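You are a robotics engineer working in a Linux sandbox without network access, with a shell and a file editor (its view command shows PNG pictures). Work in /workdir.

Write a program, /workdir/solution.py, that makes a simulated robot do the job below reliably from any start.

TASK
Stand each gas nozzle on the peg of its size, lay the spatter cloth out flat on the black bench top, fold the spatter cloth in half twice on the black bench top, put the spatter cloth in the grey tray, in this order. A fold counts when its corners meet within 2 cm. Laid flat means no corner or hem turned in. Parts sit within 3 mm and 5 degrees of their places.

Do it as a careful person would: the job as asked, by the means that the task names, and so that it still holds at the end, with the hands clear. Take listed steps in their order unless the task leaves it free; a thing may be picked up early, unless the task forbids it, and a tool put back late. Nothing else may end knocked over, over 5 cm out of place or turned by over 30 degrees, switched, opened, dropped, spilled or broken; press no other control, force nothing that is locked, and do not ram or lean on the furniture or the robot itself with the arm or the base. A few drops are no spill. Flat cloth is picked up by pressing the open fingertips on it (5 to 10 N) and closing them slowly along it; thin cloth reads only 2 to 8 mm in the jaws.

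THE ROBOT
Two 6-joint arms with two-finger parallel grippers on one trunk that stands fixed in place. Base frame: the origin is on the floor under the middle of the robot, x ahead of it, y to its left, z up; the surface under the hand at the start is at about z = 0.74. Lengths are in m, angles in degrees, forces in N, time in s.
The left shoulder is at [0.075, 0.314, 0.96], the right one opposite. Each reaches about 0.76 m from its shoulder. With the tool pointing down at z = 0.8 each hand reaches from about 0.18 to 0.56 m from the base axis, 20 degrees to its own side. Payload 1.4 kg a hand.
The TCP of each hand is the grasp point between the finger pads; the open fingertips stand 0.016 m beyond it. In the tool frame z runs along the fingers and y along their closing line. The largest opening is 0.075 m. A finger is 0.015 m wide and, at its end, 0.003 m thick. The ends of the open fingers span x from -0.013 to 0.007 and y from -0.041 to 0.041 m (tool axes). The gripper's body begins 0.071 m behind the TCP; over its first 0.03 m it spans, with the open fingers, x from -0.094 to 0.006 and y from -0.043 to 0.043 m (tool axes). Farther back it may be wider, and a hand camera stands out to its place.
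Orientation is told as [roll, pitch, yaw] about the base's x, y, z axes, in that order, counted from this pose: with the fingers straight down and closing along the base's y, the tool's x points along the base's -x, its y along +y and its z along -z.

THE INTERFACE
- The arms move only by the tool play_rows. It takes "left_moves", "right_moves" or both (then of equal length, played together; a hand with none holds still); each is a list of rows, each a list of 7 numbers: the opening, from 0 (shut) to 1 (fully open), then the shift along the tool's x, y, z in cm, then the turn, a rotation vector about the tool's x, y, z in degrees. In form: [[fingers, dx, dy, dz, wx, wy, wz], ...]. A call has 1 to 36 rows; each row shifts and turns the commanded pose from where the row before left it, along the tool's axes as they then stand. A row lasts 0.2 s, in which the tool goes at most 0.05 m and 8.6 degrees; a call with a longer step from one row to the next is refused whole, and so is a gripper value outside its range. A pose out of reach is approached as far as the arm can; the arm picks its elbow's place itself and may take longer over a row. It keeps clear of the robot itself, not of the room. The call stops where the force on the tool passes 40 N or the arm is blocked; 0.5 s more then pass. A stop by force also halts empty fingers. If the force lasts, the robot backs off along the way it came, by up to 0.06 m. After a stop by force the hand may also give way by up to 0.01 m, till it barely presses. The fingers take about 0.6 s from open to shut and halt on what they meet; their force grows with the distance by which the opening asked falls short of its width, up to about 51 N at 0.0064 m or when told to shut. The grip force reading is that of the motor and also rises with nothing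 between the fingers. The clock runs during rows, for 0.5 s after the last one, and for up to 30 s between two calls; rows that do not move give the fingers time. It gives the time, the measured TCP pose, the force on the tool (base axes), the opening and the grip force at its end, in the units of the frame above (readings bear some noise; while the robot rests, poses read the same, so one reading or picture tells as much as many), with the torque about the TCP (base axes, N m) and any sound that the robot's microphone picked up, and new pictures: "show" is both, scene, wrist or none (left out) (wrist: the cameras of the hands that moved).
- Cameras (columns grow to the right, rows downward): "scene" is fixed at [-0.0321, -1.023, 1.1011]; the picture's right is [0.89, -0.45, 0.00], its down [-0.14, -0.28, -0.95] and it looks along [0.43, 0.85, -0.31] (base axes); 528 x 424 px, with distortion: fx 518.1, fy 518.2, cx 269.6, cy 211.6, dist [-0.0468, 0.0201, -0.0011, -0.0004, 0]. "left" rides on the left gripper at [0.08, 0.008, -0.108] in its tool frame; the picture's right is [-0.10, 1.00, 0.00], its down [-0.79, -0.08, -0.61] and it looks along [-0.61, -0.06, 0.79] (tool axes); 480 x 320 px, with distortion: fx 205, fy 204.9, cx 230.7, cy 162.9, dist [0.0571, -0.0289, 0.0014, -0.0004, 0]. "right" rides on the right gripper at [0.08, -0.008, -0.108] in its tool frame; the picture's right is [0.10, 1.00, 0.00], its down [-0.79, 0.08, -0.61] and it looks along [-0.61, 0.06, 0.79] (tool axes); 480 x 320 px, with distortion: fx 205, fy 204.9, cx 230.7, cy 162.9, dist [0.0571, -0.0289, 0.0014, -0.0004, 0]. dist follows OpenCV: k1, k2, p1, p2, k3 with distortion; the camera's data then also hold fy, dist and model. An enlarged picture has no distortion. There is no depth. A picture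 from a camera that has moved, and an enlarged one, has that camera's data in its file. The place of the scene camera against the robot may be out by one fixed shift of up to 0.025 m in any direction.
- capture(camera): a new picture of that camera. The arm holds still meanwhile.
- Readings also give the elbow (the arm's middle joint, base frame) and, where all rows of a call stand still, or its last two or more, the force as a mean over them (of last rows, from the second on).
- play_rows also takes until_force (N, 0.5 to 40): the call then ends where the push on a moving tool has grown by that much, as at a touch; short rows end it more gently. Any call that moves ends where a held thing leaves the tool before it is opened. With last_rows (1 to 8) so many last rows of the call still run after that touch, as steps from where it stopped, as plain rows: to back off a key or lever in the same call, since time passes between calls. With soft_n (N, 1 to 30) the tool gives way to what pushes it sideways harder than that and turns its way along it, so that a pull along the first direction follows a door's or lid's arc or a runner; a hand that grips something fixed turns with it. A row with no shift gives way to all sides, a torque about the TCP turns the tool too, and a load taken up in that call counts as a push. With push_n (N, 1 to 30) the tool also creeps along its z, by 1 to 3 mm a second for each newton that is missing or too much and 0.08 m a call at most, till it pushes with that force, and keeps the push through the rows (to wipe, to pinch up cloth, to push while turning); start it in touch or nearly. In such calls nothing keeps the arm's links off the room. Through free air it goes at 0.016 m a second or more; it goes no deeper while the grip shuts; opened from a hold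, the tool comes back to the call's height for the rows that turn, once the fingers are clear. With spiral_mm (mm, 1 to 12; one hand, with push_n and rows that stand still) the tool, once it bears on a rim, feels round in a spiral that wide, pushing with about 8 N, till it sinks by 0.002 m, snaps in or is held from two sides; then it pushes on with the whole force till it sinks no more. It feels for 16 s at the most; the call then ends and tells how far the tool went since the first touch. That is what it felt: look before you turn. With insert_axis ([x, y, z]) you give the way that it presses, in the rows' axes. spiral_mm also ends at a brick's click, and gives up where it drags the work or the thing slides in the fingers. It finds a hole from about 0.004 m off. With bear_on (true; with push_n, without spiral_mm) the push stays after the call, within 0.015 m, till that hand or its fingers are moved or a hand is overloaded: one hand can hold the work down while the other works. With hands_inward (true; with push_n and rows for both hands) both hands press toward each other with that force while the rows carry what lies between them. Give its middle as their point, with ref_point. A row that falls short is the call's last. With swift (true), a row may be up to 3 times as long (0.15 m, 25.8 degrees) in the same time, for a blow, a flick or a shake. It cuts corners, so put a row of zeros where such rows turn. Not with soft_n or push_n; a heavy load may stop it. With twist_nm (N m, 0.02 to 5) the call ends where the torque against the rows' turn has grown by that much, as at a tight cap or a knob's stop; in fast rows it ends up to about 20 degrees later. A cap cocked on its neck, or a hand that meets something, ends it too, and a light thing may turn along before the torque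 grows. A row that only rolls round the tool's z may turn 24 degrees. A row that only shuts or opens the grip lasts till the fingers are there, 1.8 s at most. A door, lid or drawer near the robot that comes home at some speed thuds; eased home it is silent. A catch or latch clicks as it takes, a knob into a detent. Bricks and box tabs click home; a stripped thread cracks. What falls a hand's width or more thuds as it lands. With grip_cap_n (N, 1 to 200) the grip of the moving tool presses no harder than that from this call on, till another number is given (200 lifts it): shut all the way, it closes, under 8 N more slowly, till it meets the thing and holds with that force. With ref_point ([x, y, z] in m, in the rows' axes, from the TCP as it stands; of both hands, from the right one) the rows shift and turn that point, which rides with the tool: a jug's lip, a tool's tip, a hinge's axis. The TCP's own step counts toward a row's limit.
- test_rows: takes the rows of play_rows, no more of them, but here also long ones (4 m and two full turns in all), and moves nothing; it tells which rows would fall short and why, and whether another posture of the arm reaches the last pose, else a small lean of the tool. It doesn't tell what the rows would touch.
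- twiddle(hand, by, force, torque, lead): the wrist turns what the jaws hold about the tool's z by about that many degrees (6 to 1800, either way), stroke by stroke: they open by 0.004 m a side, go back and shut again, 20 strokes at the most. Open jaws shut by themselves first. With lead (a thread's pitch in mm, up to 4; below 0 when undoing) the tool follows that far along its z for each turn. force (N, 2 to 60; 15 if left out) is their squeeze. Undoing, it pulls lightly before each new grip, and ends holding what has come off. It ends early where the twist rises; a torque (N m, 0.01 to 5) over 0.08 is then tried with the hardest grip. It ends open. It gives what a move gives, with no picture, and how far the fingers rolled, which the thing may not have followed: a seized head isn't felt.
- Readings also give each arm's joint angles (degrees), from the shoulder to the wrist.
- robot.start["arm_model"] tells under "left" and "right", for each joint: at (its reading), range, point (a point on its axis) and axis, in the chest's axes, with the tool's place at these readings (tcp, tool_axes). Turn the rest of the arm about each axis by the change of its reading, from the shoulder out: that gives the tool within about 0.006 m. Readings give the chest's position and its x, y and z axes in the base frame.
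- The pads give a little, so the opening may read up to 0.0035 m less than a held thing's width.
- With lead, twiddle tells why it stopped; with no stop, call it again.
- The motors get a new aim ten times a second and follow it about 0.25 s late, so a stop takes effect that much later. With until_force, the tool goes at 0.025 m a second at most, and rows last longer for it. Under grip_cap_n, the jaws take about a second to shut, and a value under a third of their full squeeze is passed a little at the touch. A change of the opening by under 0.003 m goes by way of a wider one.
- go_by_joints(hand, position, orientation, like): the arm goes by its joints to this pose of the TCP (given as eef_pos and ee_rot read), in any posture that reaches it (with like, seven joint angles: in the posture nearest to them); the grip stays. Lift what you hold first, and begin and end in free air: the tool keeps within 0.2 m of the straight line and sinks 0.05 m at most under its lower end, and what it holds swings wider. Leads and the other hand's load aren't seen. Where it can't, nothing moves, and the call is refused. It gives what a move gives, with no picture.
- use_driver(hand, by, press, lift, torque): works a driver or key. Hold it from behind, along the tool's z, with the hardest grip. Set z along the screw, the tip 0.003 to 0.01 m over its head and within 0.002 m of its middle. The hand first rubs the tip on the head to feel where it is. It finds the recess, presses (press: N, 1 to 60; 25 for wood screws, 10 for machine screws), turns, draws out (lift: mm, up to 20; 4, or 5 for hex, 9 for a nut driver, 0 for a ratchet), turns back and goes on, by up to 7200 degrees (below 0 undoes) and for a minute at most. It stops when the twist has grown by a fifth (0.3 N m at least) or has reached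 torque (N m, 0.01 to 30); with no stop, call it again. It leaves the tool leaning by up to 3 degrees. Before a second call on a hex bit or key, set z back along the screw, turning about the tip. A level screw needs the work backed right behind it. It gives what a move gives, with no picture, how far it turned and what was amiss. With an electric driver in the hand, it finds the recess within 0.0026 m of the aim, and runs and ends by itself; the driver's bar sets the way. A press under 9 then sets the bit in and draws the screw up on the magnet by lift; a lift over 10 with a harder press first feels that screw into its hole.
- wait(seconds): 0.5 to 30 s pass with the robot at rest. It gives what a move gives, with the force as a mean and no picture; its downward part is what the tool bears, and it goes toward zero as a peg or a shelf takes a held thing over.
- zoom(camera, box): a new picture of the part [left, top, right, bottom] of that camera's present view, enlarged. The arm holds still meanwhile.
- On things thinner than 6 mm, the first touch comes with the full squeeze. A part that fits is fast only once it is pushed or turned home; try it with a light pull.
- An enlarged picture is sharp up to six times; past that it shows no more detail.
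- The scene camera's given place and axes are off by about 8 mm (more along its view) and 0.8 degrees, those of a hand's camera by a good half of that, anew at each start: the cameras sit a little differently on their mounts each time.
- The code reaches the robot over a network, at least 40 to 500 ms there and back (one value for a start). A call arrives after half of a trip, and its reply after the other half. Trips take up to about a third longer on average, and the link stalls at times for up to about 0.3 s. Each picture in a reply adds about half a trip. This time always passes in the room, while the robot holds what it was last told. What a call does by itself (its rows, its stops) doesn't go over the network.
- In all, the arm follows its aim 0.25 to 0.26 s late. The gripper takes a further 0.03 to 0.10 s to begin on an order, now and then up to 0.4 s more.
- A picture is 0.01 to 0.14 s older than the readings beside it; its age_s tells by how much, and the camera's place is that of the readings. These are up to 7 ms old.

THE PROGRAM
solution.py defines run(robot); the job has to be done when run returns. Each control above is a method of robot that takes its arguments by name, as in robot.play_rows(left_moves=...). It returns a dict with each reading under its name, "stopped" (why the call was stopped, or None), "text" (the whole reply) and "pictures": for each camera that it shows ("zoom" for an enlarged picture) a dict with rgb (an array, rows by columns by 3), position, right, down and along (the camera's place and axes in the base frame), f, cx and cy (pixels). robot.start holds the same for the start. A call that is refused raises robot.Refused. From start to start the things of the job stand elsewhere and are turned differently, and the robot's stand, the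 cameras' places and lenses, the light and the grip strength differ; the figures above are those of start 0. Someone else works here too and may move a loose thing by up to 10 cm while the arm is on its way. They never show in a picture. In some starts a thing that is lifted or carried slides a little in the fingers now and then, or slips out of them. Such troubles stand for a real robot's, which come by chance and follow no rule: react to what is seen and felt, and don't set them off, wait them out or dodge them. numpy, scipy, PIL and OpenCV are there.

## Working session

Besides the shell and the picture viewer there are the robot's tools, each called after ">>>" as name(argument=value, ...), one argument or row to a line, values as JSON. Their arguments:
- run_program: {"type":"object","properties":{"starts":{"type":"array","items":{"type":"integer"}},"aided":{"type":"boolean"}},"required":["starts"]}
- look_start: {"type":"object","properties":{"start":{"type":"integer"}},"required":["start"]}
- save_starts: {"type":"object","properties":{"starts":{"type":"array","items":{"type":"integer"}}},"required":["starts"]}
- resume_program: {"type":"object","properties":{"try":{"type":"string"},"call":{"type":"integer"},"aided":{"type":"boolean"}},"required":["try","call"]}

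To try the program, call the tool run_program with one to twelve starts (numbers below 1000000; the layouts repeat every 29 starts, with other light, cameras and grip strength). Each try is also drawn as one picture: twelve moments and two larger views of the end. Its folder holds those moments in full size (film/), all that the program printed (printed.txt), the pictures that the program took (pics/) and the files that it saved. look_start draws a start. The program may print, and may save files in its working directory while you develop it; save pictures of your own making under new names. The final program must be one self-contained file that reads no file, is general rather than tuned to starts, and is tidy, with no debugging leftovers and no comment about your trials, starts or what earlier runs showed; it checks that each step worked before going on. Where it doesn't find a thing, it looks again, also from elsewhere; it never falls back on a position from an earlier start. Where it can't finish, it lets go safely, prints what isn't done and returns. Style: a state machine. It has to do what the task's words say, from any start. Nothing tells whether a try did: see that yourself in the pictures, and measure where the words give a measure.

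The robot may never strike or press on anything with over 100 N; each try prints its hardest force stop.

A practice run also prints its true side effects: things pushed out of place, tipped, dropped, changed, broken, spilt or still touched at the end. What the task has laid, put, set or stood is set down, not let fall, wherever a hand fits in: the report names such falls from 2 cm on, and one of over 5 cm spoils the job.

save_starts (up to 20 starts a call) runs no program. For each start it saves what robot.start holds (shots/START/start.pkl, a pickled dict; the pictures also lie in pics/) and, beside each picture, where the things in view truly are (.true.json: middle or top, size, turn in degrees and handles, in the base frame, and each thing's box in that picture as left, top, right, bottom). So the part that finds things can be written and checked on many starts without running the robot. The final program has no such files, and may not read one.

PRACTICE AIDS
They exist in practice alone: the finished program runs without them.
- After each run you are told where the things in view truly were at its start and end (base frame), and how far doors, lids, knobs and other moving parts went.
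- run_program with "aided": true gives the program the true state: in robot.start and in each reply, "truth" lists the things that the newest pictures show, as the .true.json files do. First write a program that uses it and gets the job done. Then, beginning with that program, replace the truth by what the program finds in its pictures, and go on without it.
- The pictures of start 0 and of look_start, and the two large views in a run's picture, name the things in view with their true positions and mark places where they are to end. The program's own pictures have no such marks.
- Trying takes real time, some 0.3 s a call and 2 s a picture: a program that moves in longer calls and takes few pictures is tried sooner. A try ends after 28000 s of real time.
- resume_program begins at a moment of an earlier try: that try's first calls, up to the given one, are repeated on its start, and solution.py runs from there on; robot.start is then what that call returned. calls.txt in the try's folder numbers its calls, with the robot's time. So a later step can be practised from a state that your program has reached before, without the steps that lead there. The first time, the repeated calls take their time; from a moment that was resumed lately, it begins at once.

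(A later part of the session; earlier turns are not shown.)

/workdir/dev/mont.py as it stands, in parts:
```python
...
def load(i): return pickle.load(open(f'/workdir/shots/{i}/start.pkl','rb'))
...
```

```bash
cd /workdir; cat src/10_head.py src/20_vision.py
```

```text
"""Stand the gas nozzles on their pegs, lay the spatter cloth flat, fold it twice
and put it in the grey tray.

Everything is found with the hand cameras. The bolted peg strip serves as the
target that tells how far each hand really lies from its readings. The job is a
state machine (class Job); each state checks its result and names the next one.
"""
import copy

import cv2
import numpy as np
from scipy.ndimage import map_coordinates
from scipy.spatial.transform import Rotation

BENCH = 0.74
UP = np.array([0.0, 0.0, 1.0])
FULL_OPENING = 0.075
TIP = 0.016  # how far the fingertips stand beyond the TCP

PLATE = np.array([0.351, 0.0727, 0.011])  # length, width, thickness of the peg strip
PEG_HEIGHT = 0.015
SIZES = (10, 13, 16, 19, 22, 25)
PEG_X = {size: (i - 2.5) * 0.053 - 0.0028 for i, size in enumerate(SIZES)}

CLOTH = (0.42, 0.32)
TRAY = np.array([0.29, 0.27, 0.035])


class Trouble(Exception):
    """A step did not work; the state machine decides what to try next."""


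# ---------------------------------------------------------------- geometry

def turn(vector):
    return cv2.Rodrigues(np.asarray(vector, float))[0]


def turn_vector(matrix):
    return Rotation.from_matrix(matrix).as_rotvec()


def from_angles(roll, pitch, yaw):
    matrix = Rotation.from_euler('xyz', [roll, pitch, yaw], degrees=True).as_matrix()
    return matrix @ np.diag([-1.0, 1.0, -1.0])


def pointing(yaw, tilt=0.0):
    """Tool axes with a level closing line and the fingers tilted forward."""
    return from_angles(0.0, -tilt, yaw)


def length(vector):
    return float(np.linalg.norm(vector))


def unit(vector):
    return np.asarray(vector, float) / (length(vector) + 1e-12)


def at(point, z):
    return np.array([point[0], point[1], z], float)


def heading(vector):
    return float(np.degrees(np.arctan2(vector[1], vector[0])))


def direction(degrees):
    return np.array([np.cos(np.radians(degrees)), np.sin(np.radians(degrees))])


def across(vector):
    return np.array([-vector[1], vector[0]])


def wrapped(degrees, period=360.0):
    return (degrees + period / 2) % period - period / 2


def ring(radius, z, x=0.0, count=32):
    angles = np.linspace(0, 2 * np.pi, count, endpoint=False)
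    return np.c_[x + radius * np.cos(angles), radius * np.sin(angles), np.full(count, z)]


def lever(offset):
    """Maps a small shift and turn about a point to one about a point at this offset."""
    matrix = np.eye(6)
    matrix[:3, 3:] = np.cross(np.eye(3), offset).T
    return matrix


# ---------------------------------------------------------------- pictures

class View:
    """An undistorted picture with the place (p) and axes (R) of its camera."""

    def __init__(self, picture):
        self.f = float(picture['f'])
        self.centre = np.array([picture['cx'], picture['cy']], float)
        self.p = np.array(picture['position'], float)
        axes = np.array([picture['right'], picture['down'], picture['along']]).T
        self.R = Rotation.from_matrix(axes).as_matrix()
        self.rgb = np.ascontiguousarray(picture['rgb'])
        self.size = np.array(self.rgb.shape[1::-1])
        if 'dist' in picture:
            ideal = np.array([[self.f, 0, self.centre[0]], [0, self.f, self.centre[1]], [0, 0, 1]])
            real = ideal.copy()
            real[1, 1] = picture.get('fy', self.f)
            maps = cv2.initUndistortRectifyMap(real, np.array(picture['dist'], float), None, ideal,
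                                               tuple(self.size), cv2.CV_32FC1)
            self.rgb = cv2.remap(self.rgb, *maps, cv2.INTER_CUBIC, borderMode=cv2.BORDER_REPLICATE)
        red, green, blue = cv2.split(cv2.GaussianBlur(self.rgb.astype(np.float32), (0, 0), 0.8))
        warmth = (red - blue) / (red + blue + 20)
        self.light = np.log(red + green + blue + 30)
        grey = (np.abs(warmth) < 0.2) & (self.light < 6.1)
        self.warmth = warmth - (np.median(warmth[grey]) if grey.sum() > 2000 else 0.0)
        self.redness = (red - green) / (red + green + 20)
        self.hidden = np.zeros(self.light.shape, np.uint8)

    def moved(self, change):
        view = copy.copy(self)
        view.p, view.R = self.p + change[:3], turn(change[3:]) @ self.R
        return view

    def local(self, points):
        return (np.atleast_2d(points) - self.p) @ self.R

    def flatten(self, local):
        return self.f * local[:, :2] / np.maximum(local[:, 2:], 1e-3) + self.centre

    def pixels(self, points):
        return self.flatten(self.local(points))

    def on_plane(self, pixels, z):
        pixels = np.atleast_2d(pixels)
        rays = np.c_[(pixels - self.centre) / self.f, np.ones(len(pixels))] @ self.R.T
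        return self.p + rays * (z - self.p[2]) / np.minimum(rays[:, 2:], -1e-3)

    def shows(self, points, margin=2):
        pixels = self.pixels(points)
        inside = ((pixels >= margin) & (pixels < self.size - 1 - margin)).all(1)
        cells = pixels[inside].round().astype(int)
        inside[inside] = self.hidden[cells[:, 1], cells[:, 0]] == 0
        return inside

    def from_above(self, image, grid, z):
        """The image on a level plane, and where on that plane it is really seen."""
        points = grid.points(z)
        pixels = self.pixels(points).astype(np.float32).reshape(*grid.shape, 2)
        return (cv2.remap(image, pixels, None, cv2.INTER_LINEAR),
                self.shows(points).reshape(grid.shape))


class Grid:
    """A map of the bench: rows run along x, columns along y."""

    def __init__(self, low, high, step):
        self.low, self.step = np.array(low[:2], float), step
        self.shape = tuple(np.ceil((np.array(high[:2]) - self.low) / step).astype(int))

    def points(self, z):
        cells = np.indices(self.shape).reshape(2, -1).T
        return np.c_[self.place(cells), np.full(len(cells), z)]

    def place(self, cells):
        return self.low + np.asarray(cells) * self.step

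    def cell(self, places):
        return (np.asarray(places)[..., :2] - self.low) / self.step


def outline(view, vertices, R, t, gap):
    """Points along the outline of a convex body, with their outward normals in the picture."""
    local = vertices @ R.T + t
    ahead = local[:, 2] > 0.03
    if ahead.sum() < 3:
        return np.zeros((0, 3)), np.zeros((0, 2))
    vertices, local = vertices[ahead], local[ahead]
    pixels = view.flatten(local)
    first = cv2.convexHull(pixels.astype(np.float32), returnPoints=False).ravel()
    second = np.roll(first, -1)
    sides = pixels[second] - pixels[first]
    lengths = np.linalg.norm(sides, axis=1) + 1e-9
    ends = np.r_[0, np.cumsum(lengths)]
    along = np.arange(0, ends[-1], gap)
    side = np.searchsorted(ends, along, 'right') - 1
    share = (along - ends[side]) / lengths[side]
    near, far = local[first[side], 2], local[second[side], 2]
    share = (share * near / (share * near + (1 - share) * far))[:, None]
    points = vertices[first[side]] * (1 - share) + vertices[second[side]] * share
    return points, sides[side][:, ::-1] * [1, -1] / lengths[side, None]


def seek_edges(image, pixels, normals, reach, least):
    """The steepest fall of the image along each normal, and whether it is a real edge."""
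    steps = np.arange(-reach - 1, reach + 1.01, 0.5)
    line = pixels[:, None] + steps[None, :, None] * normals[:, None]
    values = map_coordinates(image, [line[..., 1], line[..., 0]], order=1, mode='nearest')
    fall = -2 * np.gradient(values, axis=1)
    best = np.argmax(fall[:, 2:-2] * (1 - 0.3 * (steps[2:-2] / reach) ** 2), axis=1) + 2
    before, peak, after = (fall[np.arange(len(best)), best + k] for k in (-1, 0, 1))
    fine = np.clip((before - after) / (2 * (before - 2 * peak + after) - 1e-9), -1, 1)
    return pixels + (steps[best] + fine / 2)[:, None] * normals, peak > least


def robust_steps(misfit, x, sigma, scale):
    """Gauss-Newton steps with a prior at zero; also gives the information in the data."""
    for _ in range(2):
        errors = misfit(x)
        slopes = np.array([(misfit(x + 1e-5 * e) - errors) / 1e-5 for e in np.eye(len(x))])
        weighted = slopes / (scale ** 2 + errors ** 2) / 8
        information = weighted @ slopes.T
        x = x - np.linalg.solve(information + np.diag(sigma ** -2.0),
                                weighted @ errors + x / sigma ** 2)
    return x, information


class Fit:
    """Pulls a model onto the edges of a picture.

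    parts: (vertices, image, least edge, gap in pixels, top of the usable outline) each;
    placing(x) gives the model's turn and shift in the camera's axes.
    """

    def __init__(self, view, parts, placing, sigma, reaches, x=None):
        sigma = np.array(sigma, float)
        self.x = np.zeros(len(sigma)) if x is None else x
        self.information = np.zeros((len(sigma),) * 2)
        self.hits, self.share, self.part_hits, self.spread = 0, 0.0, np.zeros(len(parts)), np.inf
        for reach in reaches:
            R, t = placing(self.x)
            found = [self.edges(view, part, R, t, reach) for part in parts]
            points, normals, edges, real = (np.concatenate(column) for column in zip(*found))
            if real.sum() < 6:
                return

            def misfit(x, use=real):
                R, t = placing(x)
                return ((view.flatten(points[use] @ R.T + t) - edges[use]) * normals[use]).sum(1)

            self.x, self.information = robust_steps(misfit, self.x, sigma, max(0.5, reach / 5))
        errors = np.abs(misfit(self.x, slice(None)))
        close = real & (errors < 0.7 + view.f / 1200)
        self.hits, self.share = int(close.sum()), float(close.mean())
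        self.spread = float(np.where(real, np.minimum(errors, reach), reach).mean())
        borders = np.cumsum([len(part[0]) for part in found])[:-1]
        self.part_hits = np.array([part.sum() for part in np.split(close, borders)])

    @staticmethod
    def edges(view, part, R, t, reach):
        vertices, image, least, gap, top = part
        points, normals = outline(view, vertices, R, t, gap)
        local = points @ R.T + t
        keep = view.shows(local @ view.R.T + view.p) & (points[:, 2] <= top)
        if not keep.any():
            return np.zeros((0, 3)), np.zeros((0, 2)), np.zeros((0, 2)), np.zeros(0, bool)
        edges, real = seek_edges(image, view.flatten(local[keep]), normals[keep], reach, least)
        return points[keep], normals[keep], edges, real


# ---------------------------------------------------------------- the fingers in the picture

def finger_outline(opening):
    """Points on the outline of both fingertips and the way it runs there (tool axes)."""
    corners = np.array([[0.0065, 0.0063, -0.008], [0.0065, 0.0023, 0.014], [0.0065, 0, 0.014],
                        [-0.005, 0, 0.014], [-0.0248, 0, -0.011]]) + [0, opening / 2, 0]
    points, ways = [], []
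    for side in (-1, 1):
        chain = corners * [1, side, 1]
        for start, end, count in zip(chain, chain[1:], (10, 3, 5, 8)):
            points += [start + (k + 0.5) / count * (end - start) for k in range(count)]
            ways += [(end - start) * side] * count
    return np.array(points), np.array(ways)


def finger_shift(view, light, R, t, opening):
    """How far the fingers lie from where the camera's nominal mount would put them."""
    points, ways = finger_outline(opening)

    def pixels(points):
        return view.flatten(points @ R.T + t)

    runs = pixels(points + 0.01 * ways) - pixels(points)
    normals = runs[:, ::-1] * [-1, 1] / np.linalg.norm(runs, axis=1)[:, None]
    down, right = np.gradient(light)
    trials = np.mgrid[-14:15, -14:15, -14:15:2].reshape(3, -1).T / 1000
    cells = pixels((points + trials[:, None]).reshape(-1, 3)).round().astype(int)
    columns, rows = cells.reshape(len(trials), -1, 2).transpose(2, 0, 1)
    rise = right[rows, columns] * normals[:, 0] + down[rows, columns] * normals[:, 1]
    shift = trials[np.clip(rise, -0.05, 0.12).sum(1).argmax()]
    for _ in range(3):
        edges, real = seek_edges(-light, pixels(points + shift), normals, 2, 0.02)

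        def misfit(x):
            return ((pixels(points + x) - edges) * normals).sum(1)[real]

        shift, _ = robust_steps(misfit, shift, np.full(3, 0.005), 0.2)
    return shift, (np.abs(misfit(shift)) < 0.6).sum() / len(points)


def gripper_bodies(opening):
    """Convex pieces that cover the fingers and the gripper's body (tool axes)."""
    lower = np.array([[0.007, 0, 0.016], [0.007, 0.003, 0.016], [-0.007, 0, 0.016],
                      [0.007, 0.008, -0.012], [-0.028, 0, -0.012], [-0.028, 0.004, -0.012]])
    upper = np.array([[0.008, 0, -0.06], [0.008, 0.029, -0.06], [-0.075, 0, -0.06],
                      [-0.075, 0.012, -0.06], [0.006, 0.022, -0.08], [-0.09, 0, -0.075]])
    pieces = [lower, np.vstack([lower[3:], [[0.007, 0, -0.012]], upper])]
    body = np.array([[x, y, z] for x in (-0.094, 0.008) for y in (-0.05, 0.05)
                     for z in (-0.068, -0.1)])
    return [(piece + [0, opening / 2, 0]) * [1, side, 1]
            for piece in pieces for side in (-1, 1)] + [body]


# ---------------------------------------------------------------- the peg strip

PLATE_BODY = np.array([[x, y, z] for x in np.linspace(-PLATE[0] / 2, PLATE[0] / 2, 36)
                       for y in (-PLATE[1] / 2, PLATE[1] / 2) for z in (0, PLATE[2])])
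PEG_HEADS = [np.vstack([ring(size / 2000 - 0.00035, PLATE[2] + PEG_HEIGHT - 0.0019, x),
                        ring(size / 2000 - 0.00125, PLATE[2] + PEG_HEIGHT, x)])
             for size, x in PEG_X.items()]


class Strip:
    """Where the peg strip lies; its own x runs from the smallest peg to the largest."""

    def __init__(self, x, y, yaw):
        self.pose = np.array([x, y, yaw])
        self.p, self.R = np.array([x, y, BENCH]), turn(UP * yaw)

    def point(self, x, y=0.0, z=0.0):
        return self.p + self.R @ [x, y, z]

    def seat(self, size):
        return self.point(PEG_X[size], 0.0, PLATE[2])

    def covers(self, point, margin=0.0):
        return bool((np.abs((point - self.p) @ self.R)[:2] < PLATE[:2] / 2 + margin).all())

    def fit(self, view, sigma, reaches, x=None):
        """Fits the correction of the camera's pose that puts the strip on its picture."""
        view = copy.copy(view)
        brown = cv2.dilate((view.warmth > 0.22).astype(np.uint8), np.ones((7, 7)))
        view.hidden = view.hidden | brown
        parts = [(PLATE_BODY, -view.warmth, 0.012, 8, 1.0)]
        parts += [(head, view.warmth, 0.012, 3, 1.0) for head in PEG_HEADS]

        def placing(x):
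            back = (turn(x[3:]) @ view.R).T
            return back @ self.R, back @ (self.p - view.p - x[:3])

        return Fit(view, parts, placing, np.repeat(sigma, 3), reaches, x)

    def search(self, view, sigma):
        """Like fit, for a camera whose pose may be degrees out."""
        starts = [np.r_[0, 0, 0, x, y, 0] * sigma[1] for x in (-1, 0, 1) for y in (-1, 0, 1)]
        fits = [self.fit(view, sigma, (14, 9, 6, 4, 2), x) for x in starts]
        return max(fits, key=lambda fit: fit.hits)


def spot_strip(view):
    """A rough place of the strip: the best match of a blue bar in the view from above."""
    grid = Grid(view.p[:2] - 0.55, view.p[:2] + 0.55, 0.005)
    warmth, seen = view.from_above(view.warmth, grid, BENCH + PLATE[2])
    redness, _ = view.from_above(view.redness, grid, BENCH + PLATE[2])
    light, _ = view.from_above(view.light, grid, BENCH + PLATE[2])
    blue = (seen & (warmth < -0.06) & (redness < -0.04) & (light > 5.0)).astype(np.float32)
    plain = (seen & (np.abs(warmth) < 0.06)).astype(np.float32)
    offsets = np.stack(np.mgrid[-42:43, -42:43], -1) * grid.step
    best = (0.0, None)
    for yaw in range(-90, 90, 6):
        x, y = np.abs(offsets @ direction(yaw)), np.abs(offsets @ across(direction(yaw)))
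        bar = (x < PLATE[0] / 2) & (y < PLATE[1] / 2)
        rim = (x < PLATE[0] / 2 + 0.02) & (y < PLATE[1] / 2 + 0.02) & ~bar
        kernel = (bar / bar.sum() - rim / rim.sum()).astype(np.float32)
        match = cv2.filter2D(blue - 0.3 * plain, -1, kernel, borderType=cv2.BORDER_CONSTANT)
        if match.max() > best[0]:
            place = grid.place(np.unravel_index(match.argmax(), grid.shape))
            best = (match.max(), Strip(*place, np.radians(yaw)))
    return best[1] if best[0] > 0.3 else None


# ---------------------------------------------------------------- nozzles

def nozzle_radius(size):
    return size / 2000 + 0.0033


def nozzle_height(size):
    return 0.024 + 0.0009 * size


def nozzle_rings(size):
    """Foot, shoulder, neck and mouth of a nozzle, and the bore in its mouth."""
    radius, height = nozzle_radius(size), nozzle_height(size)
    neck = 0.48 * radius + 0.0015
    body = np.vstack([ring(radius - 0.0004, 0.0), ring(radius, 0.39 * height),
                      ring(neck, height - 0.003), ring(neck - 0.0009, height)])
    return body, ring(0.342 * radius, height)


class Nozzle:
    """A nozzle as fitted to a picture: the middle of its foot (p) and its axis."""

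    def __init__(self, view, size, p, axis, sigma, reaches):
        body, bore = nozzle_rings(size)
        parts = [(body, view.warmth, 0.02, 2.5, nozzle_height(size) - 0.0035)]
        if unit(view.p - p) @ axis > 0.25:
            parts.append((bore, -view.light, 0.06, 2.5, 1.0))
        axes = Rotation.align_vectors([axis], [UP])[0].as_matrix()
        middle = UP * nozzle_height(size) / 2
        centre = p + axes @ middle

        def placing(x):
            R = turn(x[3:]) @ axes
            return view.R.T @ R, view.R.T @ (centre + x[:3] - R @ middle - view.p)

        fit = Fit(view, parts, placing, sigma, reaches)
        self.size, self.axis = size, turn(fit.x[3:]) @ axis
        self.centre = centre + fit.x[:3]
        self.p = self.centre - self.axis * middle[2]
        self.share, self.hits, self.spread = fit.share, fit.hits, fit.spread
        self.detail = view.f / length(self.centre - view.p)

    @property
    def upright(self):
        return self.axis[2] > 0.9


def brown_spots(view):
    """Places on the bench where something of a nozzle's colour and bulk is seen."""
    brown = (view.warmth > 0.15) & (view.redness > 0.08) & (view.hidden == 0)
    brown = cv2.morphologyEx(brown.astype(np.uint8), cv2.MORPH_OPEN, np.ones((3, 3)))
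    count, labels, boxes, middles = cv2.connectedComponentsWithStats(brown)
    spots = []
    for k in range(1, count):
        place = view.on_plane(middles[k], BENCH + 0.015)[0]
        distance = length(place - view.p)
        area = boxes[k, 4] * (view.local(place)[0, 2] / view.f) ** 2
        dark = np.median(view.light[labels == k]) < 5.8
        if distance < 0.55 and 0.00006 < area < 0.0035 and dark:
            spots.append(place)
    return spots


def standing_nozzle(view, place, z=BENCH, sizes=SIZES):
    """The best fit of an upright nozzle near this place."""
    reach = np.clip(0.007 * view.f / length(place - view.p), 4, 30)
    sigma = [0.01, 0.01, 0.001, 0.005, 0.005, 0.005]
    reaches = (reach, reach * 0.6, max(2.5, reach * 0.3), 2.5)
    fits = [Nozzle(view, size, at(place, z), UP, sigma, reaches) for size in sizes]
    return min(fits, key=lambda nozzle: nozzle.spread if nozzle.hits > 8 else np.inf)
```

```bash
cd /workdir; cat src/30_arm.py src/40_hands.py src/50_survey.py
```

```text
# ---------------------------------------------------------------- arms

class Chain:
    """The kinematics of one arm."""

    def __init__(self, model, chest):
        self.moving = [k for k, axis in enumerate(model['axis']) if length(axis) > 0.5]
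        self.rest = np.radians(model['at'])[self.moving]
        self.low, self.high = np.radians(model['range'])[self.moving].T
        self.points = np.array(model['point'])[self.moving] + chest
        self.axes = np.array([unit(model['axis'][k]) for k in self.moving])
        self.tcp = np.array(model['tcp']) + chest
        self.tool = Rotation.from_matrix(np.array(model['tool_axes']).T).as_matrix()
        self.shoulder = self.points[0]

    def forward(self, joints):
        R, t, axes, points = np.eye(3), np.zeros(3), [], []
        for axis, point, angle in zip(self.axes, self.points, joints - self.rest):
            axes.append(R @ axis)
            points.append(R @ point + t)
            step = turn(axis * angle)
            R, t = R @ step, t + R @ (point - step @ point)
        p = R @ self.tcp + t
        return p, R @ self.tool, np.vstack([np.cross(axes, p - np.array(points)).T, np.array(axes).T])

    def solve(self, p, R):
        """Joint angles for this pose and whether they reach it."""
        azimuth = heading(p - self.shoulder)
        swing = np.radians([azimuth, azimuth - heading(np.cross(R[:, 1], UP))])
        joints = np.radians([0.0, 30.0, 90.0, 50.0, 90.0, 0.0])
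        joints[0] = swing[0] * self.axes[0, 2]
        joints[5] = swing[1] * self.axes[0, 2]
        previous = np.inf
        for count in range(25):
            now, axes, jacobian = self.forward(joints)
            error = np.r_[p - now, 0.2 * cv2.Rodrigues(R @ axes.T)[0].ravel()]
            if length(error) < 5e-4 or (count > 5 and length(error) > 0.97 * previous):
                break
            previous = length(error)
            jacobian[3:] *= 0.2
            step = np.linalg.solve(jacobian.T @ jacobian + 2e-5 * np.eye(6), jacobian.T @ error)
            joints = np.clip(joints + step * min(1.0, 0.5 / np.abs(step).max()), self.low, self.high)
        return joints, length(error) < 5e-4

    def reaches(self, p, R):
        """Whether the pose lies in reach with some room to every limit."""
        joints, solved = self.solve(p, R)
        room = np.minimum(joints - self.low, self.high - joints).min()
        return solved and room > np.radians(4) and joints[2] > np.radians(32)


def row_count(shift, swing, step):
    return int(max(1, np.ceil(length(shift) / step), np.ceil(np.degrees(length(swing)) / 7.5)))


class Arm:
    """One arm with its camera. Poses are the true ones, as far as they are known."""

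    SIGMA = np.r_[[0.02] * 6, [0.004] * 3, [0.025] * 3, [0.001] * 3, [0.012] * 3]
    STIFFNESS = np.array([80.0, 80.0, 80.0, 10.0, 10.0, 10.0])  # of the joints, N m per radian

    def __init__(self, link, name):
        start = link.robot.start
        self.link, self.name = link, name
        self.side = 1 if name == 'left' else -1
        self.chain = Chain(link.model[name], np.array(start['chest position']))
        self.grip = min(1.0, self.width / FULL_OPENING)
        self.offsets = np.zeros(len(self.SIGMA))  # of the joints, in base axes, in tool axes
        self.shift = np.zeros(3)  # of the fingers against the camera
        p, R = self.reading()
        self.lens = View(link.picture(name))
        self.mount_p, self.mount_R = R.T @ (self.lens.p - p), R.T @ self.lens.R

    def value(self, key):
        return self.link.reading[f'{self.name}_{key}']

    @property
    def width(self):
        return self.value('gripper_width')

    def reading(self):
        return np.array(self.value('eef_pos')), from_angles(*self.value('ee_rot'))

    def joints(self):
        return np.radians(self.value('joint angles'))[self.chain.moving]

    def error_basis(self, joints):
        _, R, jacobian = self.chain.forward(joints)
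        return np.hstack([jacobian, np.eye(6), np.kron(np.eye(2), R)])

    def pose(self):
        p, R = self.reading()
        error = self.error_basis(self.joints()) @ self.offsets
        return p + error[:3], turn(error[3:]) @ R

    def as_read(self, p, R):
        error = self.error_basis(self.chain.solve(p, R)[0]) @ self.offsets
        return p - error[:3], turn(-error[3:]) @ R

    def yielding(self, force):
        """The change of the command that makes the tool press down where it stands."""
        jacobian = self.chain.forward(self.joints())[2]
        return -force * (jacobian / self.STIFFNESS) @ jacobian[2]

    def levelling(self):
        """The turn that brings both fingertips to the same height."""
        closing = self.pose()[1][:, 1]
        return np.cross(closing, unit(at(closing, 0)))

    def rows(self, path, step=0.04, counts=None):
        """Rows through the poses (p, R, grip) of a path; counts fixes the rows of each leg."""
        rows, (p, R) = [], self.reading()
        for leg, (goal_p, goal_R, grip) in enumerate(path):
            goal_p, goal_R = self.as_read(np.asarray(goal_p, float), goal_R)
            swing = turn_vector(R.T @ goal_R)
            number = counts[leg] if counts else row_count(goal_p - p, swing, step)
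            for k in range(number):
                shift = (R @ turn(swing * k / number)).T @ (goal_p - p) * 100 / number
                rows.append([grip, *shift, *np.degrees(swing / number)])
            p, R = goal_p, goal_R
        return rows

    def play(self, rows, **options):
        return self.link.play({self: rows}, **options)

    def move(self, p, R=None, grip=None, step=0.04, within=0.012, tries=3):
        """Goes straight to a pose, and on until it is there; tells whether it got there."""
        R = self.pose()[1] if R is None else R
        grip = self.grip if grip is None else grip
        for _ in range(tries):
            self.play(self.rows([(p, R, grip)], step))
            now_p, now_R = self.pose()
            if length(now_p - p) < within and length(turn_vector(now_R.T @ R)) < 0.02 + 3 * within:
                return True
        return False

    def travel(self, p, R, grip=None, height=0.87):
        """Goes to a pose in free air, by way of a safe height."""
        grip = self.grip if grip is None else grip
        now_p, now_R = self.pose()
        path = []
        if now_p[2] < height - 0.015:
            path.append((at(now_p, height), now_R, self.grip))
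        start_yaw, end_yaw = (heading(np.cross(axes[:, 1], UP)) for axes in (now_R, R))
        if abs(start_yaw - end_yaw) > 120:
            middle = at((now_p + p) / 2, max(height, (now_p[2] + p[2]) / 2))
            path.append((middle, pointing((start_yaw + end_yaw) / 2, 10), grip))
        if p[2] < height - 0.015:
            path.append((at(p, height), R, grip))
        self.play(self.rows(path + [(p, R, grip)], 0.045))
        return length(self.pose()[0] - p) < 0.012 or self.move(p, R, grip, tries=2)

    def set_grip(self, opening, **options):
        return self.play([[opening / FULL_OPENING, 0, 0, 0, 0, 0, 0]], **options)

    def park(self):
        place = self.chain.shoulder + [0.17, 0.15 * self.side, 0]
        self.travel(at(place, 0.96), pointing(25 * self.side), 1.0, height=0.9)

    def leaning(self, p, R, lean):
        """The axes R leant away from the shoulder, which lengthens the reach."""
        outward = unit(at(p - self.chain.shoulder, 0))
        return turn(np.cross(outward, UP) * np.radians(lean)) @ R

    def viewpoint(self, target, distance, yaw, lowest=0.86):
        """A pose in reach from which the camera sees the target above the fingers."""
        sight = self.mount_p + self.mount_R @ unit([0.0, -0.42, 1.0]) * distance
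        options = [(lean, off) for lean in (0, 8, 16, 24, 32, 40, 48, -10)
                   for off in (0, 15, -15, 30, -30, 50, -50)]
        for lean, off in sorted(options, key=lambda o: abs(o[0]) + 0.6 * abs(o[1])):
            R = self.leaning(target, pointing(yaw + off), lean)
            p = target - R @ sight
            p = at(p, max(p[2], lowest))
            if self.chain.reaches(p, R):
                return p, R
        return None

    def look_at(self, target, distance, yaw):
        pose = self.viewpoint(target, distance, yaw)
        if pose is None:
            return None
        self.travel(*pose, grip=1.0)
        return self.look()

    def tilted(self, p, yaw, least=0):
        """The least tilted axes with a level closing line that reach the place, or None."""
        for tilt in range(least, 61, 5):
            if self.chain.reaches(np.asarray(p, float), pointing(yaw, tilt)):
                return pointing(yaw, tilt)
        return None

    def look_from(self, p, yaw):
        p = np.array(p, float)
        for lean in range(0, 50, 8):
            R = self.leaning(p, pointing(yaw), lean)
            if self.chain.reaches(p, R):
                break
        self.travel(p, R, grip=1.0)
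        return self.look()

    def look(self, around=None, margin=0.0):
        """A picture, enlarged to the given points if there are any."""
        box = None
        if around is not None:
            lens = copy.copy(self.lens)
            p, R = self.pose()
            lens.p, lens.R = p + R @ (self.mount_p - self.shift), R @ self.mount_R
            pixels = np.clip(lens.pixels(around), 0, lens.size)
            pad = 2 * margin * lens.f / max(0.08, lens.local(around)[:, 2].mean())
            size = lens.size * np.clip(((np.ptp(pixels, axis=0) + pad) / lens.size).max(), 0.2, 0.9)
            corner = np.clip((pixels.min(0) + pixels.max(0) - size) / 2, 0, lens.size - size)
            box = [int(value) for value in (*corner, *(corner + size))]
        view = View(self.link.picture(self.name, box))
        view.read_R = view.R @ self.mount_R.T
        view.read_p = view.p - view.read_R @ self.mount_p
        view.arm, view.basis, view.opening = self, self.error_basis(self.joints()), self.width
        return self.placed(view)

    def placed(self, view):
        """The view with its camera where it is now believed to have been."""
        error = view.basis @ self.offsets
        view.tool_p, view.tool_R = view.read_p + error[:3], turn(error[3:]) @ view.read_R
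        view.p = view.tool_p + view.tool_R @ (self.mount_p - self.shift)
        view.R = view.tool_R @ self.mount_R
        view.hidden = np.zeros_like(view.hidden)
        for body in gripper_bodies(view.opening):
            pixels = view.pixels(body @ view.tool_R.T + view.tool_p).round().astype(np.int32)
            cv2.fillConvexPoly(view.hidden, cv2.convexHull(pixels), 1)
        return view

    def find_fingers(self, views):
        """Measures how the camera sits on its mount from views with the fingers open."""
        light = np.mean([view.light for view in views], axis=0)
        shift, share = finger_shift(views[0], light, self.mount_R.T, -self.mount_R.T @ self.mount_p,
                                    views[0].opening)
        if share > 0.6:
            self.shift = shift
        return share > 0.6


class Link:
    """The calls to the robot and its latest readings."""

    def __init__(self, robot):
        self.robot, self.reading = robot, robot.start
        self.model = robot.start['arm_model']

    def picture(self, camera, box=None):
        if box is None:
            return self.robot.capture(camera=camera)['pictures'][camera]
        return self.robot.zoom(camera=camera, box=box)['pictures']['zoom']

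    def play(self, moves, **options):
        """Plays the rows of one or both arms; tells why they were stopped, if they were."""
        for first in range(0, len(next(iter(moves.values()))), 36):
            part = {arm: [[float(value) for value in row] for row in rows[first:first + 36]]
                    for arm, rows in moves.items()}
            self.reading = self.robot.play_rows(
                **{f'{arm.name}_moves': rows for arm, rows in part.items()}, **options)
            for arm, rows in part.items():
                arm.grip = rows[-1][0]
            if self.reading['stopped']:
                return self.reading['stopped']
        return None

    def wait(self, seconds):
        self.reading = self.robot.wait(seconds=seconds)


class Calibration:
    """Estimates the strip's place and both arms' offsets from all views of the strip."""

    LOOSENESS = np.diag(np.r_[[0.0012] * 3, [0.004] * 3] ** 2)

    def __init__(self, arms, strip):
        self.arms, self.first, self.strip = arms, strip, strip
        self.equations = []

    def add(self, view, fit):
        self.add_all([(view, fit)])

    def add_all(self, sightings):
        """Takes in fits of the strip to views that their arms have just placed."""
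        self.equations += [self.equation(view, fit) for view, fit in sightings]
        sigma = np.r_[Arm.SIGMA, Arm.SIGMA, 0.05, 0.05, 0.2]
        matrix = np.diag(sigma ** -2) + sum(a.T @ w @ a for a, w, _ in self.equations)
        state = np.linalg.solve(matrix, sum(a.T @ w @ b for a, w, b in self.equations))
        for arm, offsets in zip(self.arms, state[:-3].reshape(2, -1)):
            arm.offsets = offsets
        self.strip = Strip(*(self.first.pose + state[-3:]))

    def equation(self, view, fit):
        arm, count = view.arm, len(Arm.SIGMA)
        to_tool = lever(view.tool_p - view.p)
        from_tool = np.linalg.inv(to_tool)
        information = from_tool.T @ fit.information @ from_tool
        information = np.linalg.solve(np.eye(6) + information @ self.LOOSENESS, information)
        sliding = lever(view.tool_p - self.strip.p)[:, [0, 1, 5]]
        row = np.zeros((6, 2 * count + 3))
        row[:, count * self.arms.index(arm):][:, :count] = view.basis
        row[:, -3:] = -sliding
        seen = (to_tool @ fit.x + view.basis @ arm.offsets
                - sliding @ (self.strip.pose - self.first.pose))
        return row, information, seen


# ---------------------------------------------------------------- handling cloth

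STILL = [0.0] * 6


def tips_at(place, height, R):
    """The TCP pose that puts the fingertips this high over a place on the bench."""
    return at(place, BENCH + height) - R[:, 2] * TIP, R


class Hands:
    """One or two arms that move in step."""

    def __init__(self, *arms):
        self.arms, self.link = arms, arms[0].link

    def follow(self, legs, grip, step=0.03, **options):
        """Goes through legs of one pose for each arm."""
        counts, last = [], [arm.pose() for arm in self.arms]
        for leg in legs:
            counts.append(max(row_count(p - p0, turn_vector(R0.T @ R), step)
                              for (p0, R0), (p, R) in zip(last, leg)))
            last = leg
        return self.link.play({arm: arm.rows([(*leg[k], grip) for leg in legs], counts=counts)
                               for k, arm in enumerate(self.arms)}, **options)

    def nudge(self, changes, grip, count):
        """Rows that shift and turn each arm's command by a small change (base axes)."""
        moves = {}
        for arm, change in zip(self.arms, changes):
            R = arm.reading()[1]
            moves[arm] = [[grip, *(R.T @ change[:3] * 100 / count),
                           *np.degrees(R.T @ change[3:] / count)]] * count
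        return moves

    def play(self, *parts):
        return self.link.play({arm: sum((part[arm] for part in parts), []) for arm in self.arms})

    def grips(self, values):
        return {arm: [[value, *STILL] for value in values] for arm in self.arms}

    def holding(self):
        return [arm.width > 0.0009 for arm in self.arms]

    def pinch(self, goals, opening=0.045, force=8.0, top=0.002):
        """Presses the open fingertips on the cloth at (place, axes) and shuts them along it."""
        grip = opening / FULL_OPENING
        for height, step in ((0.04, 0.03), (0.012, 0.015), (0.012, 0.015)):
            self.follow([[tips_at(place, top + height, R) for place, R in goals]], grip, step)
        gaps = []
        for arm, (place, R) in zip(self.arms, goals):
            gaps.append(np.r_[tips_at(place, top, R)[0] - arm.pose()[0], arm.levelling()])
        presses = [arm.yielding(force) for arm in self.arms]
        self.play(self.nudge(gaps, grip, 4), self.nudge(presses, grip, 6), self.grips([grip] * 2))
        for _ in range(3):
            changes = [arm.yielding(np.clip(force - arm.value('ft_force')[2], -6, 6))
                       + np.r_[0, 0, 0, arm.levelling()] for arm in self.arms]
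            if all(abs(force - arm.value('ft_force')[2]) < 2.0 and length(arm.levelling()) < 0.009
                   for arm in self.arms):
                break
            self.play(self.nudge(changes, grip, 3), self.grips([grip] * 2))
        self.before = [(arm.pose(), arm.value('ft_force')) for arm in self.arms]
        count = int(opening / 0.0045)
        shutting = self.grips([grip * k / count for k in range(count - 1, -1, -1)] + [0.0] * 2)
        self.stop = self.play(shutting, self.nudge([-press for press in presses], 0.0, 3))
        if self.stop:
            self.play(self.grips([0.0] * 2))
        return all(self.holding())

    def let_go(self, opening=0.05, away=(0, 0, 0.1)):
        grip = opening / FULL_OPENING
        self.play(self.grips([grip * share for share in (0.25, 0.5, 0.75, 1, 1)]))
        self.follow([[(arm.pose()[0] + away, arm.pose()[1]) for arm in self.arms]], grip, 0.02)


# ---------------------------------------------------------------- the survey

class Survey:
    """Finds the peg strip and learns from it how the hands lie against their readings."""

    FIRST_LOOKS = [(0.33, 0.22, 75), (0.33, 0.40, -75), (0.33, 0.05, 75), (0.40, 0.30, 0),
                   (0.25, 0.45, 0), (0.30, -0.05, 0)]
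    # along and across the strip, the camera's distance, the hand's yaw
    LEFT_LOOKS = [(0.0, 0.06, 0.3, 70), (-0.03, 0.08, 0.27, -75), (0.05, 0.0, 0.24, -10),
                  (-0.08, -0.02, 0.22, -40)]
    # the hand's place against the strip's near end, its height and its yaw
    RIGHT_LOOKS = [(0.08, -0.2, 0.93, 75), (0.02, -0.13, 0.86, 20), (0.12, -0.1, 0.88, 45),
                   (0.04, -0.17, 0.92, -30)]

    def __init__(self, left, right):
        self.left, self.right = left, right
        self.calibration, self.views = None, []

    @property
    def strip(self):
        return self.calibration.strip

    def make(self):
        self.right.park()
        self.views = [self.find_strip()]
        for x, y, distance, yaw in self.LEFT_LOOKS:
            self.take(self.left.look_at(self.strip.point(x, y), distance, yaw))
        self.left.park()
        for x, y, z, yaw in self.RIGHT_LOOKS:
            p = at(self.strip.point(-PLATE[0] / 2) + [x, y, 0], z)
            self.take(self.right.look_from(p, yaw))
        return self.refine()

    def find_strip(self):
        for x, y, yaw in self.FIRST_LOOKS:
            view = self.left.look_from([x, y, 0.97], yaw)
            rough = spot_strip(view)
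            if rough is None:
                continue
            ways = [Strip(*rough.pose[:2], rough.pose[2] + half) for half in (0, np.pi)]
            fit, strip = max(((way.search(view, (0.012, 0.04)), way) for way in ways),
                             key=lambda pair: pair[0].hits)
            if fit.share > 0.5 and fit.hits > 60:
                self.calibration = Calibration([self.left, self.right], strip)
                self.calibration.add(view, fit)
                return view
        raise Trouble('the peg strip is not to be seen')

    def take(self, view):
        if view is not None:
            self.views.append(view)
            self.learn(view, (0.008, 0.04))

    def learn(self, view, sigma):
        fit = self.strip.search(view.arm.placed(view), sigma)
        if fit.share > 0.5 and fit.hits > 40:
            self.calibration.add(view, fit)
            return True
        return False

    def refine(self):
        """Goes through all views again with the cameras' mounts measured."""
        arms = [self.left, self.right]
        for arm in arms:
            arm.find_fingers([view for view in self.views if view.arm is arm])
        self.calibration = Calibration(arms, self.strip)
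        found = [self.strip.search(view.arm.placed(view), (0.006, 0.02)) for view in self.views]
        good = [(view, fit) for view, fit in zip(self.views, found)
                if fit.share > 0.5 and fit.hits > 40]
        self.calibration.add_all(good)
        return all(sum(view.arm is arm for view, _ in good) >= 2 for arm in arms)
```

```bash
cd /workdir; cat dev/hook.py dev/xlib.py dev/x5.py dev/x.sh dev/lib.py dev/m.py
```

```text
# ================================================================ dev hook
import pickle, time, sys, traceback, os
np.set_printoptions(precision=4, suppress=True, linewidth=200)
LOG = open('log.txt', 'w', buffering=1)
T0 = time.time()
MODEL = None
def log(*a): print(*a, file=LOG)
def both(*a): log(*a); print(*a, flush=True)
class Spy:
    def __init__(s, robot):
        s.robot, s.Refused = robot, robot.Refused
        s.start = dict(robot.start); s.n = 0; s.pics = []; s.last = s.start
        s.truth = {}; s.note(s.start)
        if 'arm_model' not in s.start:
            s.start['arm_model'] = MODEL
    def note(s, r):
        for t in r.get('truth') or []:
            s.truth[t['name'] + (' floor' if t['name'] == 'grey tray' and 'top' in t else '')] = t
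    def thing(s, n):
        for k, t in s.truth.items():
            if k.startswith(n): return t
    def __getattr__(s, name):
        f = getattr(s.robot, name)
        def call(**kw):
            r = f(**kw); s.n += 1; s.note(r)
            if 'time_s' in r: s.last = r
            opt = {k: (len(v) if k.endswith('moves') else v) for k, v in kw.items()}
            txt = ''
            if name in ('play_rows', 'wait', 'go_by_joints'):
                for h in ('left', 'right'):
                    if h + '_moves' in kw or name == 'wait' or kw.get('hand') == h:
                        txt += f" | {h[0]} {r[h+'_eef_pos']} {r[h+'_ee_rot']} F{r[h+'_ft_force']} w{r[h+'_gripper_width']} {r[h+'_finger_force']}"
                x = {k: v for k, v in r.items() if not k.startswith(('left_', 'right_', 'chest', 'time_s', 'text', 'truth', 'pictures')) and v and 'joints allow' not in k}
                if x: txt += f' {x}'
            log(f"#{s.n} t={s.last.get('time_s')} {name} {opt}{txt}")
            for cam, p in (r.get('pictures') or {}).items():
                s.pics.append(dict(p, n=s.n, cam=kw.get('camera', cam), box=kw.get('box'), truth=r.get('truth'),
                                   state={k: v for k, v in s.last.items() if k not in ('pictures', 'text', 'arm_model', 'truth')}))
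            return r
        return call
    def save(s):
        pickle.dump(s.pics, open('log.pkl', 'wb'))
def draw_strip(view, strip, name):
    im = cv2.resize(view.rgb, None, fx=2, fy=2, interpolation=cv2.INTER_CUBIC)
    for body in [PLATE_BODY] + PEG_HEADS:
        pts, _ = outline(view, body, view.R.T @ strip.R, view.R.T @ (strip.p - view.p), 4)
        if len(pts):
            for u in view.pixels(pts @ strip.R.T + strip.p): cv2.circle(im, tuple(int(a) for a in np.clip(u * 2 + .5, -9, 9999)), 1, (255, 0, 255), -1)
    im[cv2.resize(view.hidden, None, fx=2, fy=2) > 0] //= 2
    cv2.imwrite(name, im[..., ::-1])

class X:
    """cloth experiments on the true state"""
    def __init__(s, robot):
        s.spy = Spy(robot); s.link = Link(s.spy)
        s.L, s.R = Arm(s.link, 'left'), Arm(s.link, 'right')
    def calibrate(s):
        import glob
        k = os.getcwd().split('start')[-1]; s.k = int(k)
        old = sorted(glob.glob(f'/workdir/runs/*_start{k}/cal.pkl'))
        if old:
            d = pickle.load(open(old[-1], 'rb'))
            s.L.offsets, s.L.shift, s.R.offsets, s.R.shift, pose = d; s.strip = Strip(*pose)
        else:
            v = Survey(s.L, s.R); v.make(); s.strip = v.strip
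            pickle.dump((s.L.offsets, s.L.shift, s.R.offsets, s.R.shift, s.strip.pose), open('cal.pkl', 'wb'))
    def cloth(s, tag='', cam='scene'):
        s.link.picture(cam); c = s.spy.thing('spatter')
        both(f'#{s.spy.n}', tag, (np.array(c['own_corners'])*1000-[0,0,740]).round().astype(int).tolist(), c['lies_open'], c['top_z'], {k: v for k, v in c.items() if k not in ('own_corners', 'lies_open', 'top_z', 'corners', 'name', 'centre', 'box')})
        return np.array(c['own_corners'])
    def lean(s, arm, p, yaw, z=(0.757,)):
        for lean in range(0, 60, 5):
            R = arm.leaning(p, pointing(yaw), lean)
            if all(arm.chain.reaches(at(p, h), R) for h in z): return R
        both('no reach', arm.name, p); return R
    def tilt(s, arm, p, yaw, z=(0.757, .82), least=0):
        for t in range(least, 80, 5):
            R = pointing(yaw, t)
            if all(arm.chain.reaches(*arm.as_read(at(p, h), R)) for h in z): return R
        both('no reach', arm.name, p); return R
    def pinch(s, arm, p, R, op=0.045, f=7, n=10):
        g = op / .075; tip = at(p, BENCH) - R[:, 2] * TIP
        arm.travel(tip + UP * .04, R, g, height=.83); arm.move(tip + UP * .012, R, step=.015, tries=2, within=.005)
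        ax = [float(a) for a in R.T @ -UP]
        arm.play([[g, 0, 0, 0, 0, 0, 0]] * 6, push_n=f, insert_axis=ax)
        q, Q = arm.pose()
        st = arm.play([[g * (1 - (i + 1) / n), 0, 0, 0, 0, 0, 0] for i in range(n)] + [[0] * 7] * 2, push_n=f, insert_axis=ax)
        if st: arm.play([[0] * 7] * 2)
        both('pinch', arm.name, arm.width, arm.value('finger_force'), 'tip', q + Q[:, 2] * TIP - at(p, BENCH), 'roll', round(np.degrees(Q[2, 1]), 1), 'moved', arm.pose()[0] - q, st and st[:60])
        return arm.width > .001
    def pinch2(s, goals, op=0.045, f=7, n=10):
        g = op / .075; arms = (s.L, s.R)
        tips = [(at(p, BENCH) - R[:, 2] * TIP, R) for p, R in goals]
        s.two([tuple((t + UP * .1, R, g) for t, R in tips), tuple((t + UP * .04, R, g) for t, R in tips)], step=.045)
        for _ in range(2): s.two([tuple((t + UP * .012, R, g) for t, R in tips)], step=.015)
        ax = [float(a) for a in goals[0][1].T @ -UP]
        s.link.play({a: [[g, 0, 0, 0, 0, 0, 0]] * 6 for a in arms}, push_n=f, insert_axis=ax)
        q = [a.pose() for a in arms]
        st = s.link.play({a: [[g * (1 - (i + 1) / n), 0, 0, 0, 0, 0, 0] for i in range(n)] + [[0] * 7] * 2 for a in arms}, push_n=f, insert_axis=ax)
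        if st: s.link.play({a: [[0] * 7] * 2 for a in arms})
        for a, (P, Q), (p, R) in zip(arms, q, goals):
            both('pinch', a.name, a.width, a.value('finger_force'), 'tip', P + Q[:, 2] * TIP - at(p, BENCH), 'roll', round(np.degrees(Q[2, 1]), 1), 'moved', a.pose()[0] - P, st and st[:60])
        return all(a.width > .001 for a in arms)
    def grab(s, arms, goals, **kw):
        H = Hands(*arms)
        H.follow([[tips_at(p, .1, R) for p, R in goals]], .6, .045)
        ok = H.pinch(goals, **kw)
        for a, ((P, Q), F), (p, R) in zip(arms, H.before, goals):
            both('pinch', a.name, a.width, a.value('finger_force'), 'tip', ((P + Q[:, 2] * TIP - at(p, BENCH)) * 1000).round(), 'roll', round(np.degrees(Q[2, 1]), 1), F, 'moved', ((a.pose()[0] - P) * 1000).round(), H.stop and H.stop[:20])
        return ok
    def release(s, arms, op=.05):
        g = op / .075
        s.link.play({a: [[g * k / 4, 0, 0, 0, 0, 0, 0] for k in (1, 2, 3, 4, 4)] for a in arms})
        s.link.play({a: a.rows([(a.pose()[0] + UP * .1, a.pose()[1], g)], counts=[6]) for a in arms})
    def two(s, legs, step=.03, **kw):
        """legs: list of ((pL,RL,g),(pR,RR,g))"""
        rows = {s.L: [], s.R: []}
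        prev = [s.L.pose(), s.R.pose()]; counts = []
        for leg in legs:
            counts.append(int(max(max(1, np.ceil(length(a[0] - b[0]) / step), np.ceil(np.degrees(length(turn_vector(a[1].T @ b[1]))) / 7.5)) for a, b in zip(prev, leg)))); prev = leg
        return s.link.play({arm: arm.rows([leg[i] for leg in legs], counts=counts) for i, arm in enumerate((s.L, s.R))}, **kw)
def run(robot):
    x = X(robot)
    try: go(x)
    except Exception: both(traceback.format_exc())
    x.spy.save(); both('real', round(time.time() - T0))
def rect(c):
    order = sorted(c, key=lambda a: a[0]); nr, nl = sorted(order[:2], key=lambda a: a[1]); fr, fl = sorted(order[2:], key=lambda a: a[1])
    return nr, nl, fr, fl
def flatten(x):
    L, R = x.L, x.R; H = Hands(L, R)
    c = x.cloth('start')[:, :2]
    bx, by = x.spy.thing('black')['top'][:2]
    u = unit(c[3] - c[0]); v = across(u)
    p, yaw = c[0] + u * .028 + v * .012, heading(-v)
    RL = x.tilt(L, p, yaw)
    if not x.grab([L], [(p, RL)], opening=.04, top=.004): return
    q = p + v * .1 + [0, .03]
    L.play(L.rows([(at(p, .83), RL, 0), (at(q, .87), pointing(-45, 20), 0)], .02))
    h = heading(c[3] - c[1]) + 37.3; u = direction(h); v = -across(u)
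    p = c[1] + u * .028 + v * .010
    RR = x.tilt(R, p, h - 90)
    if not x.grab([R], [(p, RR)], opening=.04): return
    R.move(at(p, .82), RR, step=.015, tries=1)
    y0 = by + .005; w = .183; xn = max(.215, bx - .325); xt = xn + .385
    def pair(xx, h, t): return (tips_at([xx, y0 + w], h, pointing(0, t)), tips_at([xx, y0 - w], h, pointing(0, t)))
    H.follow([pair(xn + .15, .24, 25), pair(xn + .22, .38, 55), pair(xt, .38, 80)], 0); x.cloth('up')
    H.follow([pair(xt, .335, 75), pair(xt - .15, .21, 45), pair(xn + .09, .08, 15), pair(xn + .03, .025, 0), pair(xn + .012, .008, 0)], 0, .02); x.cloth('down'); x.link.picture('left'); x.link.picture('right')
    H.let_go(); x.link.picture('left'); x.link.picture('right')
    return x.cloth('flat')[:, :2]
def fold1(x, c):
    L, R = x.L, x.R; H = Hands(L, R)
    nr, nl, fr, fl = rect(c)
    e = unit(fl - fr); d = -across(e); yaw = heading(d)
    pl, pr = fl - e * .028 - d * .010, fr + e * .028 - d * .010
    if not x.grab([L, R], [(pl, pointing(yaw, 30)), (pr, pointing(yaw, 30))], opening=.04): return
    tl, tr = nl - e * .036 + d * .010, nr + e * .036 + d * .010
    legs = []
    for s, h, t in ((.03, .04, 30), (.2, .11, 25), (.5, .15, 15), (.8, .10, 0), (.96, .035, -5), (1, .012, -5)):
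        legs.append((tips_at(pl + s * (tl - pl), h, pointing(yaw, t)), tips_at(pr + s * (tr - pr), h, pointing(yaw, t))))
    H.follow(legs, 0, .02); H.follow(legs[-1:], 0); x.cloth('fold1 down'); x.link.picture('left'); x.link.picture('right')
    H.let_go(); x.link.picture('left'); x.link.picture('right')
    return x.cloth('fold1')
def go(x):
    x.calibrate(); x.R.park()
    c = flatten(x)
    if c is not None and x.spy.thing('spatter')['lies_open'] > .9: fold1(x, c)
    x.L.park(); x.R.park()
#!/bin/bash
# x.sh experiment.py : builds solution.py from the lib + hook + experiment
cd /workdir; python - <<P > /tmp/model.py
import pickle; print('MODEL =',repr(pickle.load(open('shots/0/start.pkl','rb'))['arm_model']))
P
cat src/10*.py src/20*.py src/30*.py src/40*.py src/50*.py dev/hook.py /tmp/model.py dev/xlib.py $1 > solution.py; python -m py_compile solution.py
import glob, pickle, sys, os
sys.path.insert(0,'/workdir/dev')
for f in sorted(glob.glob('/workdir/src/*.py')): exec(compile(open(f).read(), f, 'exec'))
from mont import load, mont, label
np.set_printoptions(precision=4, suppress=True, linewidth=200)
START0=load(0)
def chain(h): return Chain(START0['arm_model'][h], np.array(START0['chest position']))
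#!/usr/bin/env python3
# usage: m.py out cols scale files...
import sys,cv2,os
sys.path.insert(0,'/workdir/dev')
from mont import mont,label
out,cols,sc=sys.argv[1],int(sys.argv[2]),float(sys.argv[3])
mont([label(cv2.imread(f)[...,::-1],os.path.basename(f)[:-4]) for f in sys.argv[4:]],cols,f'/workdir/view/{out}.png',sc)
```

```bash
cd /workdir; ls runs/018_start24 runs/018_start24/film; cat shots/1/pics/*scene.true.json | python3 -c "
import sys,json
d=json.load(sys.stdin)
for t in (d if isinstance(d,list) else d.get('things',d)): print(t)
" | cut -c1-700
```

```text
runs/018_start24:
calls.txt
film
film.png
log.pkl
log.txt
pics
printed.txt
solution.py

runs/018_start24/film:
00_0s.png
01_9s.png
02_21s.png
03_33s.png
04_44s.png
05_51s.png
06_52s.png
07_63s.png
08_75s.png
09_86s.png
10_98s.png
11_103s.png
{'name': 'ten millimetre gas nozzle', 'centre': [0.388, 0.447, 0.756], 'size': [0.017, 0.017, 0.033], 'yaw': -37.0, 'tilt': 0, 'foot_top_z': [0.74, 0.773], 'box': [140, 272, 147, 279]}
{'name': 'thirteen millimetre gas nozzle', 'centre': [0.467, 0.362, 0.758], 'size': [0.02, 0.02, 0.036], 'yaw': -84.0, 'tilt': 0, 'foot_top_z': [0.74, 0.776], 'box': [162, 240, 169, 248]}
{'name': 'sixteen millimetre gas nozzle', 'centre': [0.412, 0.398, 0.759], 'size': [0.023, 0.023, 0.038], 'yaw': -49.0, 'tilt': 0, 'foot_top_z': [0.74, 0.778], 'box': [153, 260, 162, 268]}
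{'name': 'nineteen millimetre gas nozzle', 'centre': [0.491, 0.42, 0.761], 'size': [0.026, 0.026, 0.041], 'yaw': -2.0, 'tilt': 0, 'foot_top_z': [0.74, 0.781], 'box': [141, 237, 151, 246]}
{'name': 'twenty-two millimetre gas nozzle', 'centre': [0.573, 0.395, 0.762], 'size': [0.029, 0.029, 0.044], 'yaw': 152.0, 'tilt': 0, 'foot_top_z': [0.74, 0.784], 'box': [143, 210, 154, 221]}
{'name': 'twenty-five millimetre gas nozzle', 'centre': [0.499, 0.472, 0.763], 'size': [0.032, 0.032, 0.046], 'yaw': 113.0, 'tilt': 0, 'foot_top_z': [0.74, 0.786], 'box': [122, 238, 135, 249]}
{'name': 'spatter cloth', 'centre': [0.43, 0.041, 0.745], 'corners': [[0.457, -0.164, 0.746], [0.591, 0.266, 0.765], [0.566, 0.264, 0.752], [0.306, -0.185, 0.741]], 'top_z': 0.768, 'own_corners': [[0.397, 0.009, 0.744], [0.306, -0.185, 0.741], [0.324, -0.053, 0.742], [0.591, 0.266, 0.765]], 'lies_open': 0.51, 'box': [186, 198, 348, 275]}
{'name': 'black bench top', 'top': [0.55, 0.02, 0.74], 'size': [1.18, 0.68], 'yaw': -90.0}
{'name': 'grey tray', 'top': [0.436, -0.385, 0.744], 'size': [0.254, 0.274], 'yaw': -109.0}
```

>>> look_start(
  start=1,
)

```text
time_s: 0.0
left_eef_pos: [0.2081, 0.5042, 1.0124]
left_ee_rot: [0.7, 0.2, 0.2]
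left_ft_force: [0.1, -0.5, 0.0]
left_moment: [0.01, 0.03, 0.04]
left_gripper_width: 0.0749
left_finger_force: 0.1
left_joint angles: [-46.5, 1.8, 0.0, 95.4, 82.4, 90.6, -46.2]
left_elbow: [0.08, 0.3209, 1.2238]
right_eef_pos: [0.2736, -0.011, 0.9646]
right_ee_rot: [0.1, -0.4, 0.0]
right_ft_force: [-1.0, -1.0, -0.1]
right_moment: [-0.01, 0.01, 0.02]
right_gripper_width: 0.0749
right_finger_force: 0.0
right_joint angles: [48.4, 25.5, 0.0, 76.7, 77.4, 90.2, 48.3]
right_elbow: [0.1492, -0.2002, 1.198]
chest position: [-0.0, 0.0002, 0.9601]
chest axes: [[1.0, -0.0004, 0.0], [0.0004, 1.0, 0.0], [0.0, 0.0, 1.0]]
pictures: runs/019_start1/pics/000_scene.png, runs/019_start1/pics/000_right.png, runs/019_start1/pics/000_left.png
```

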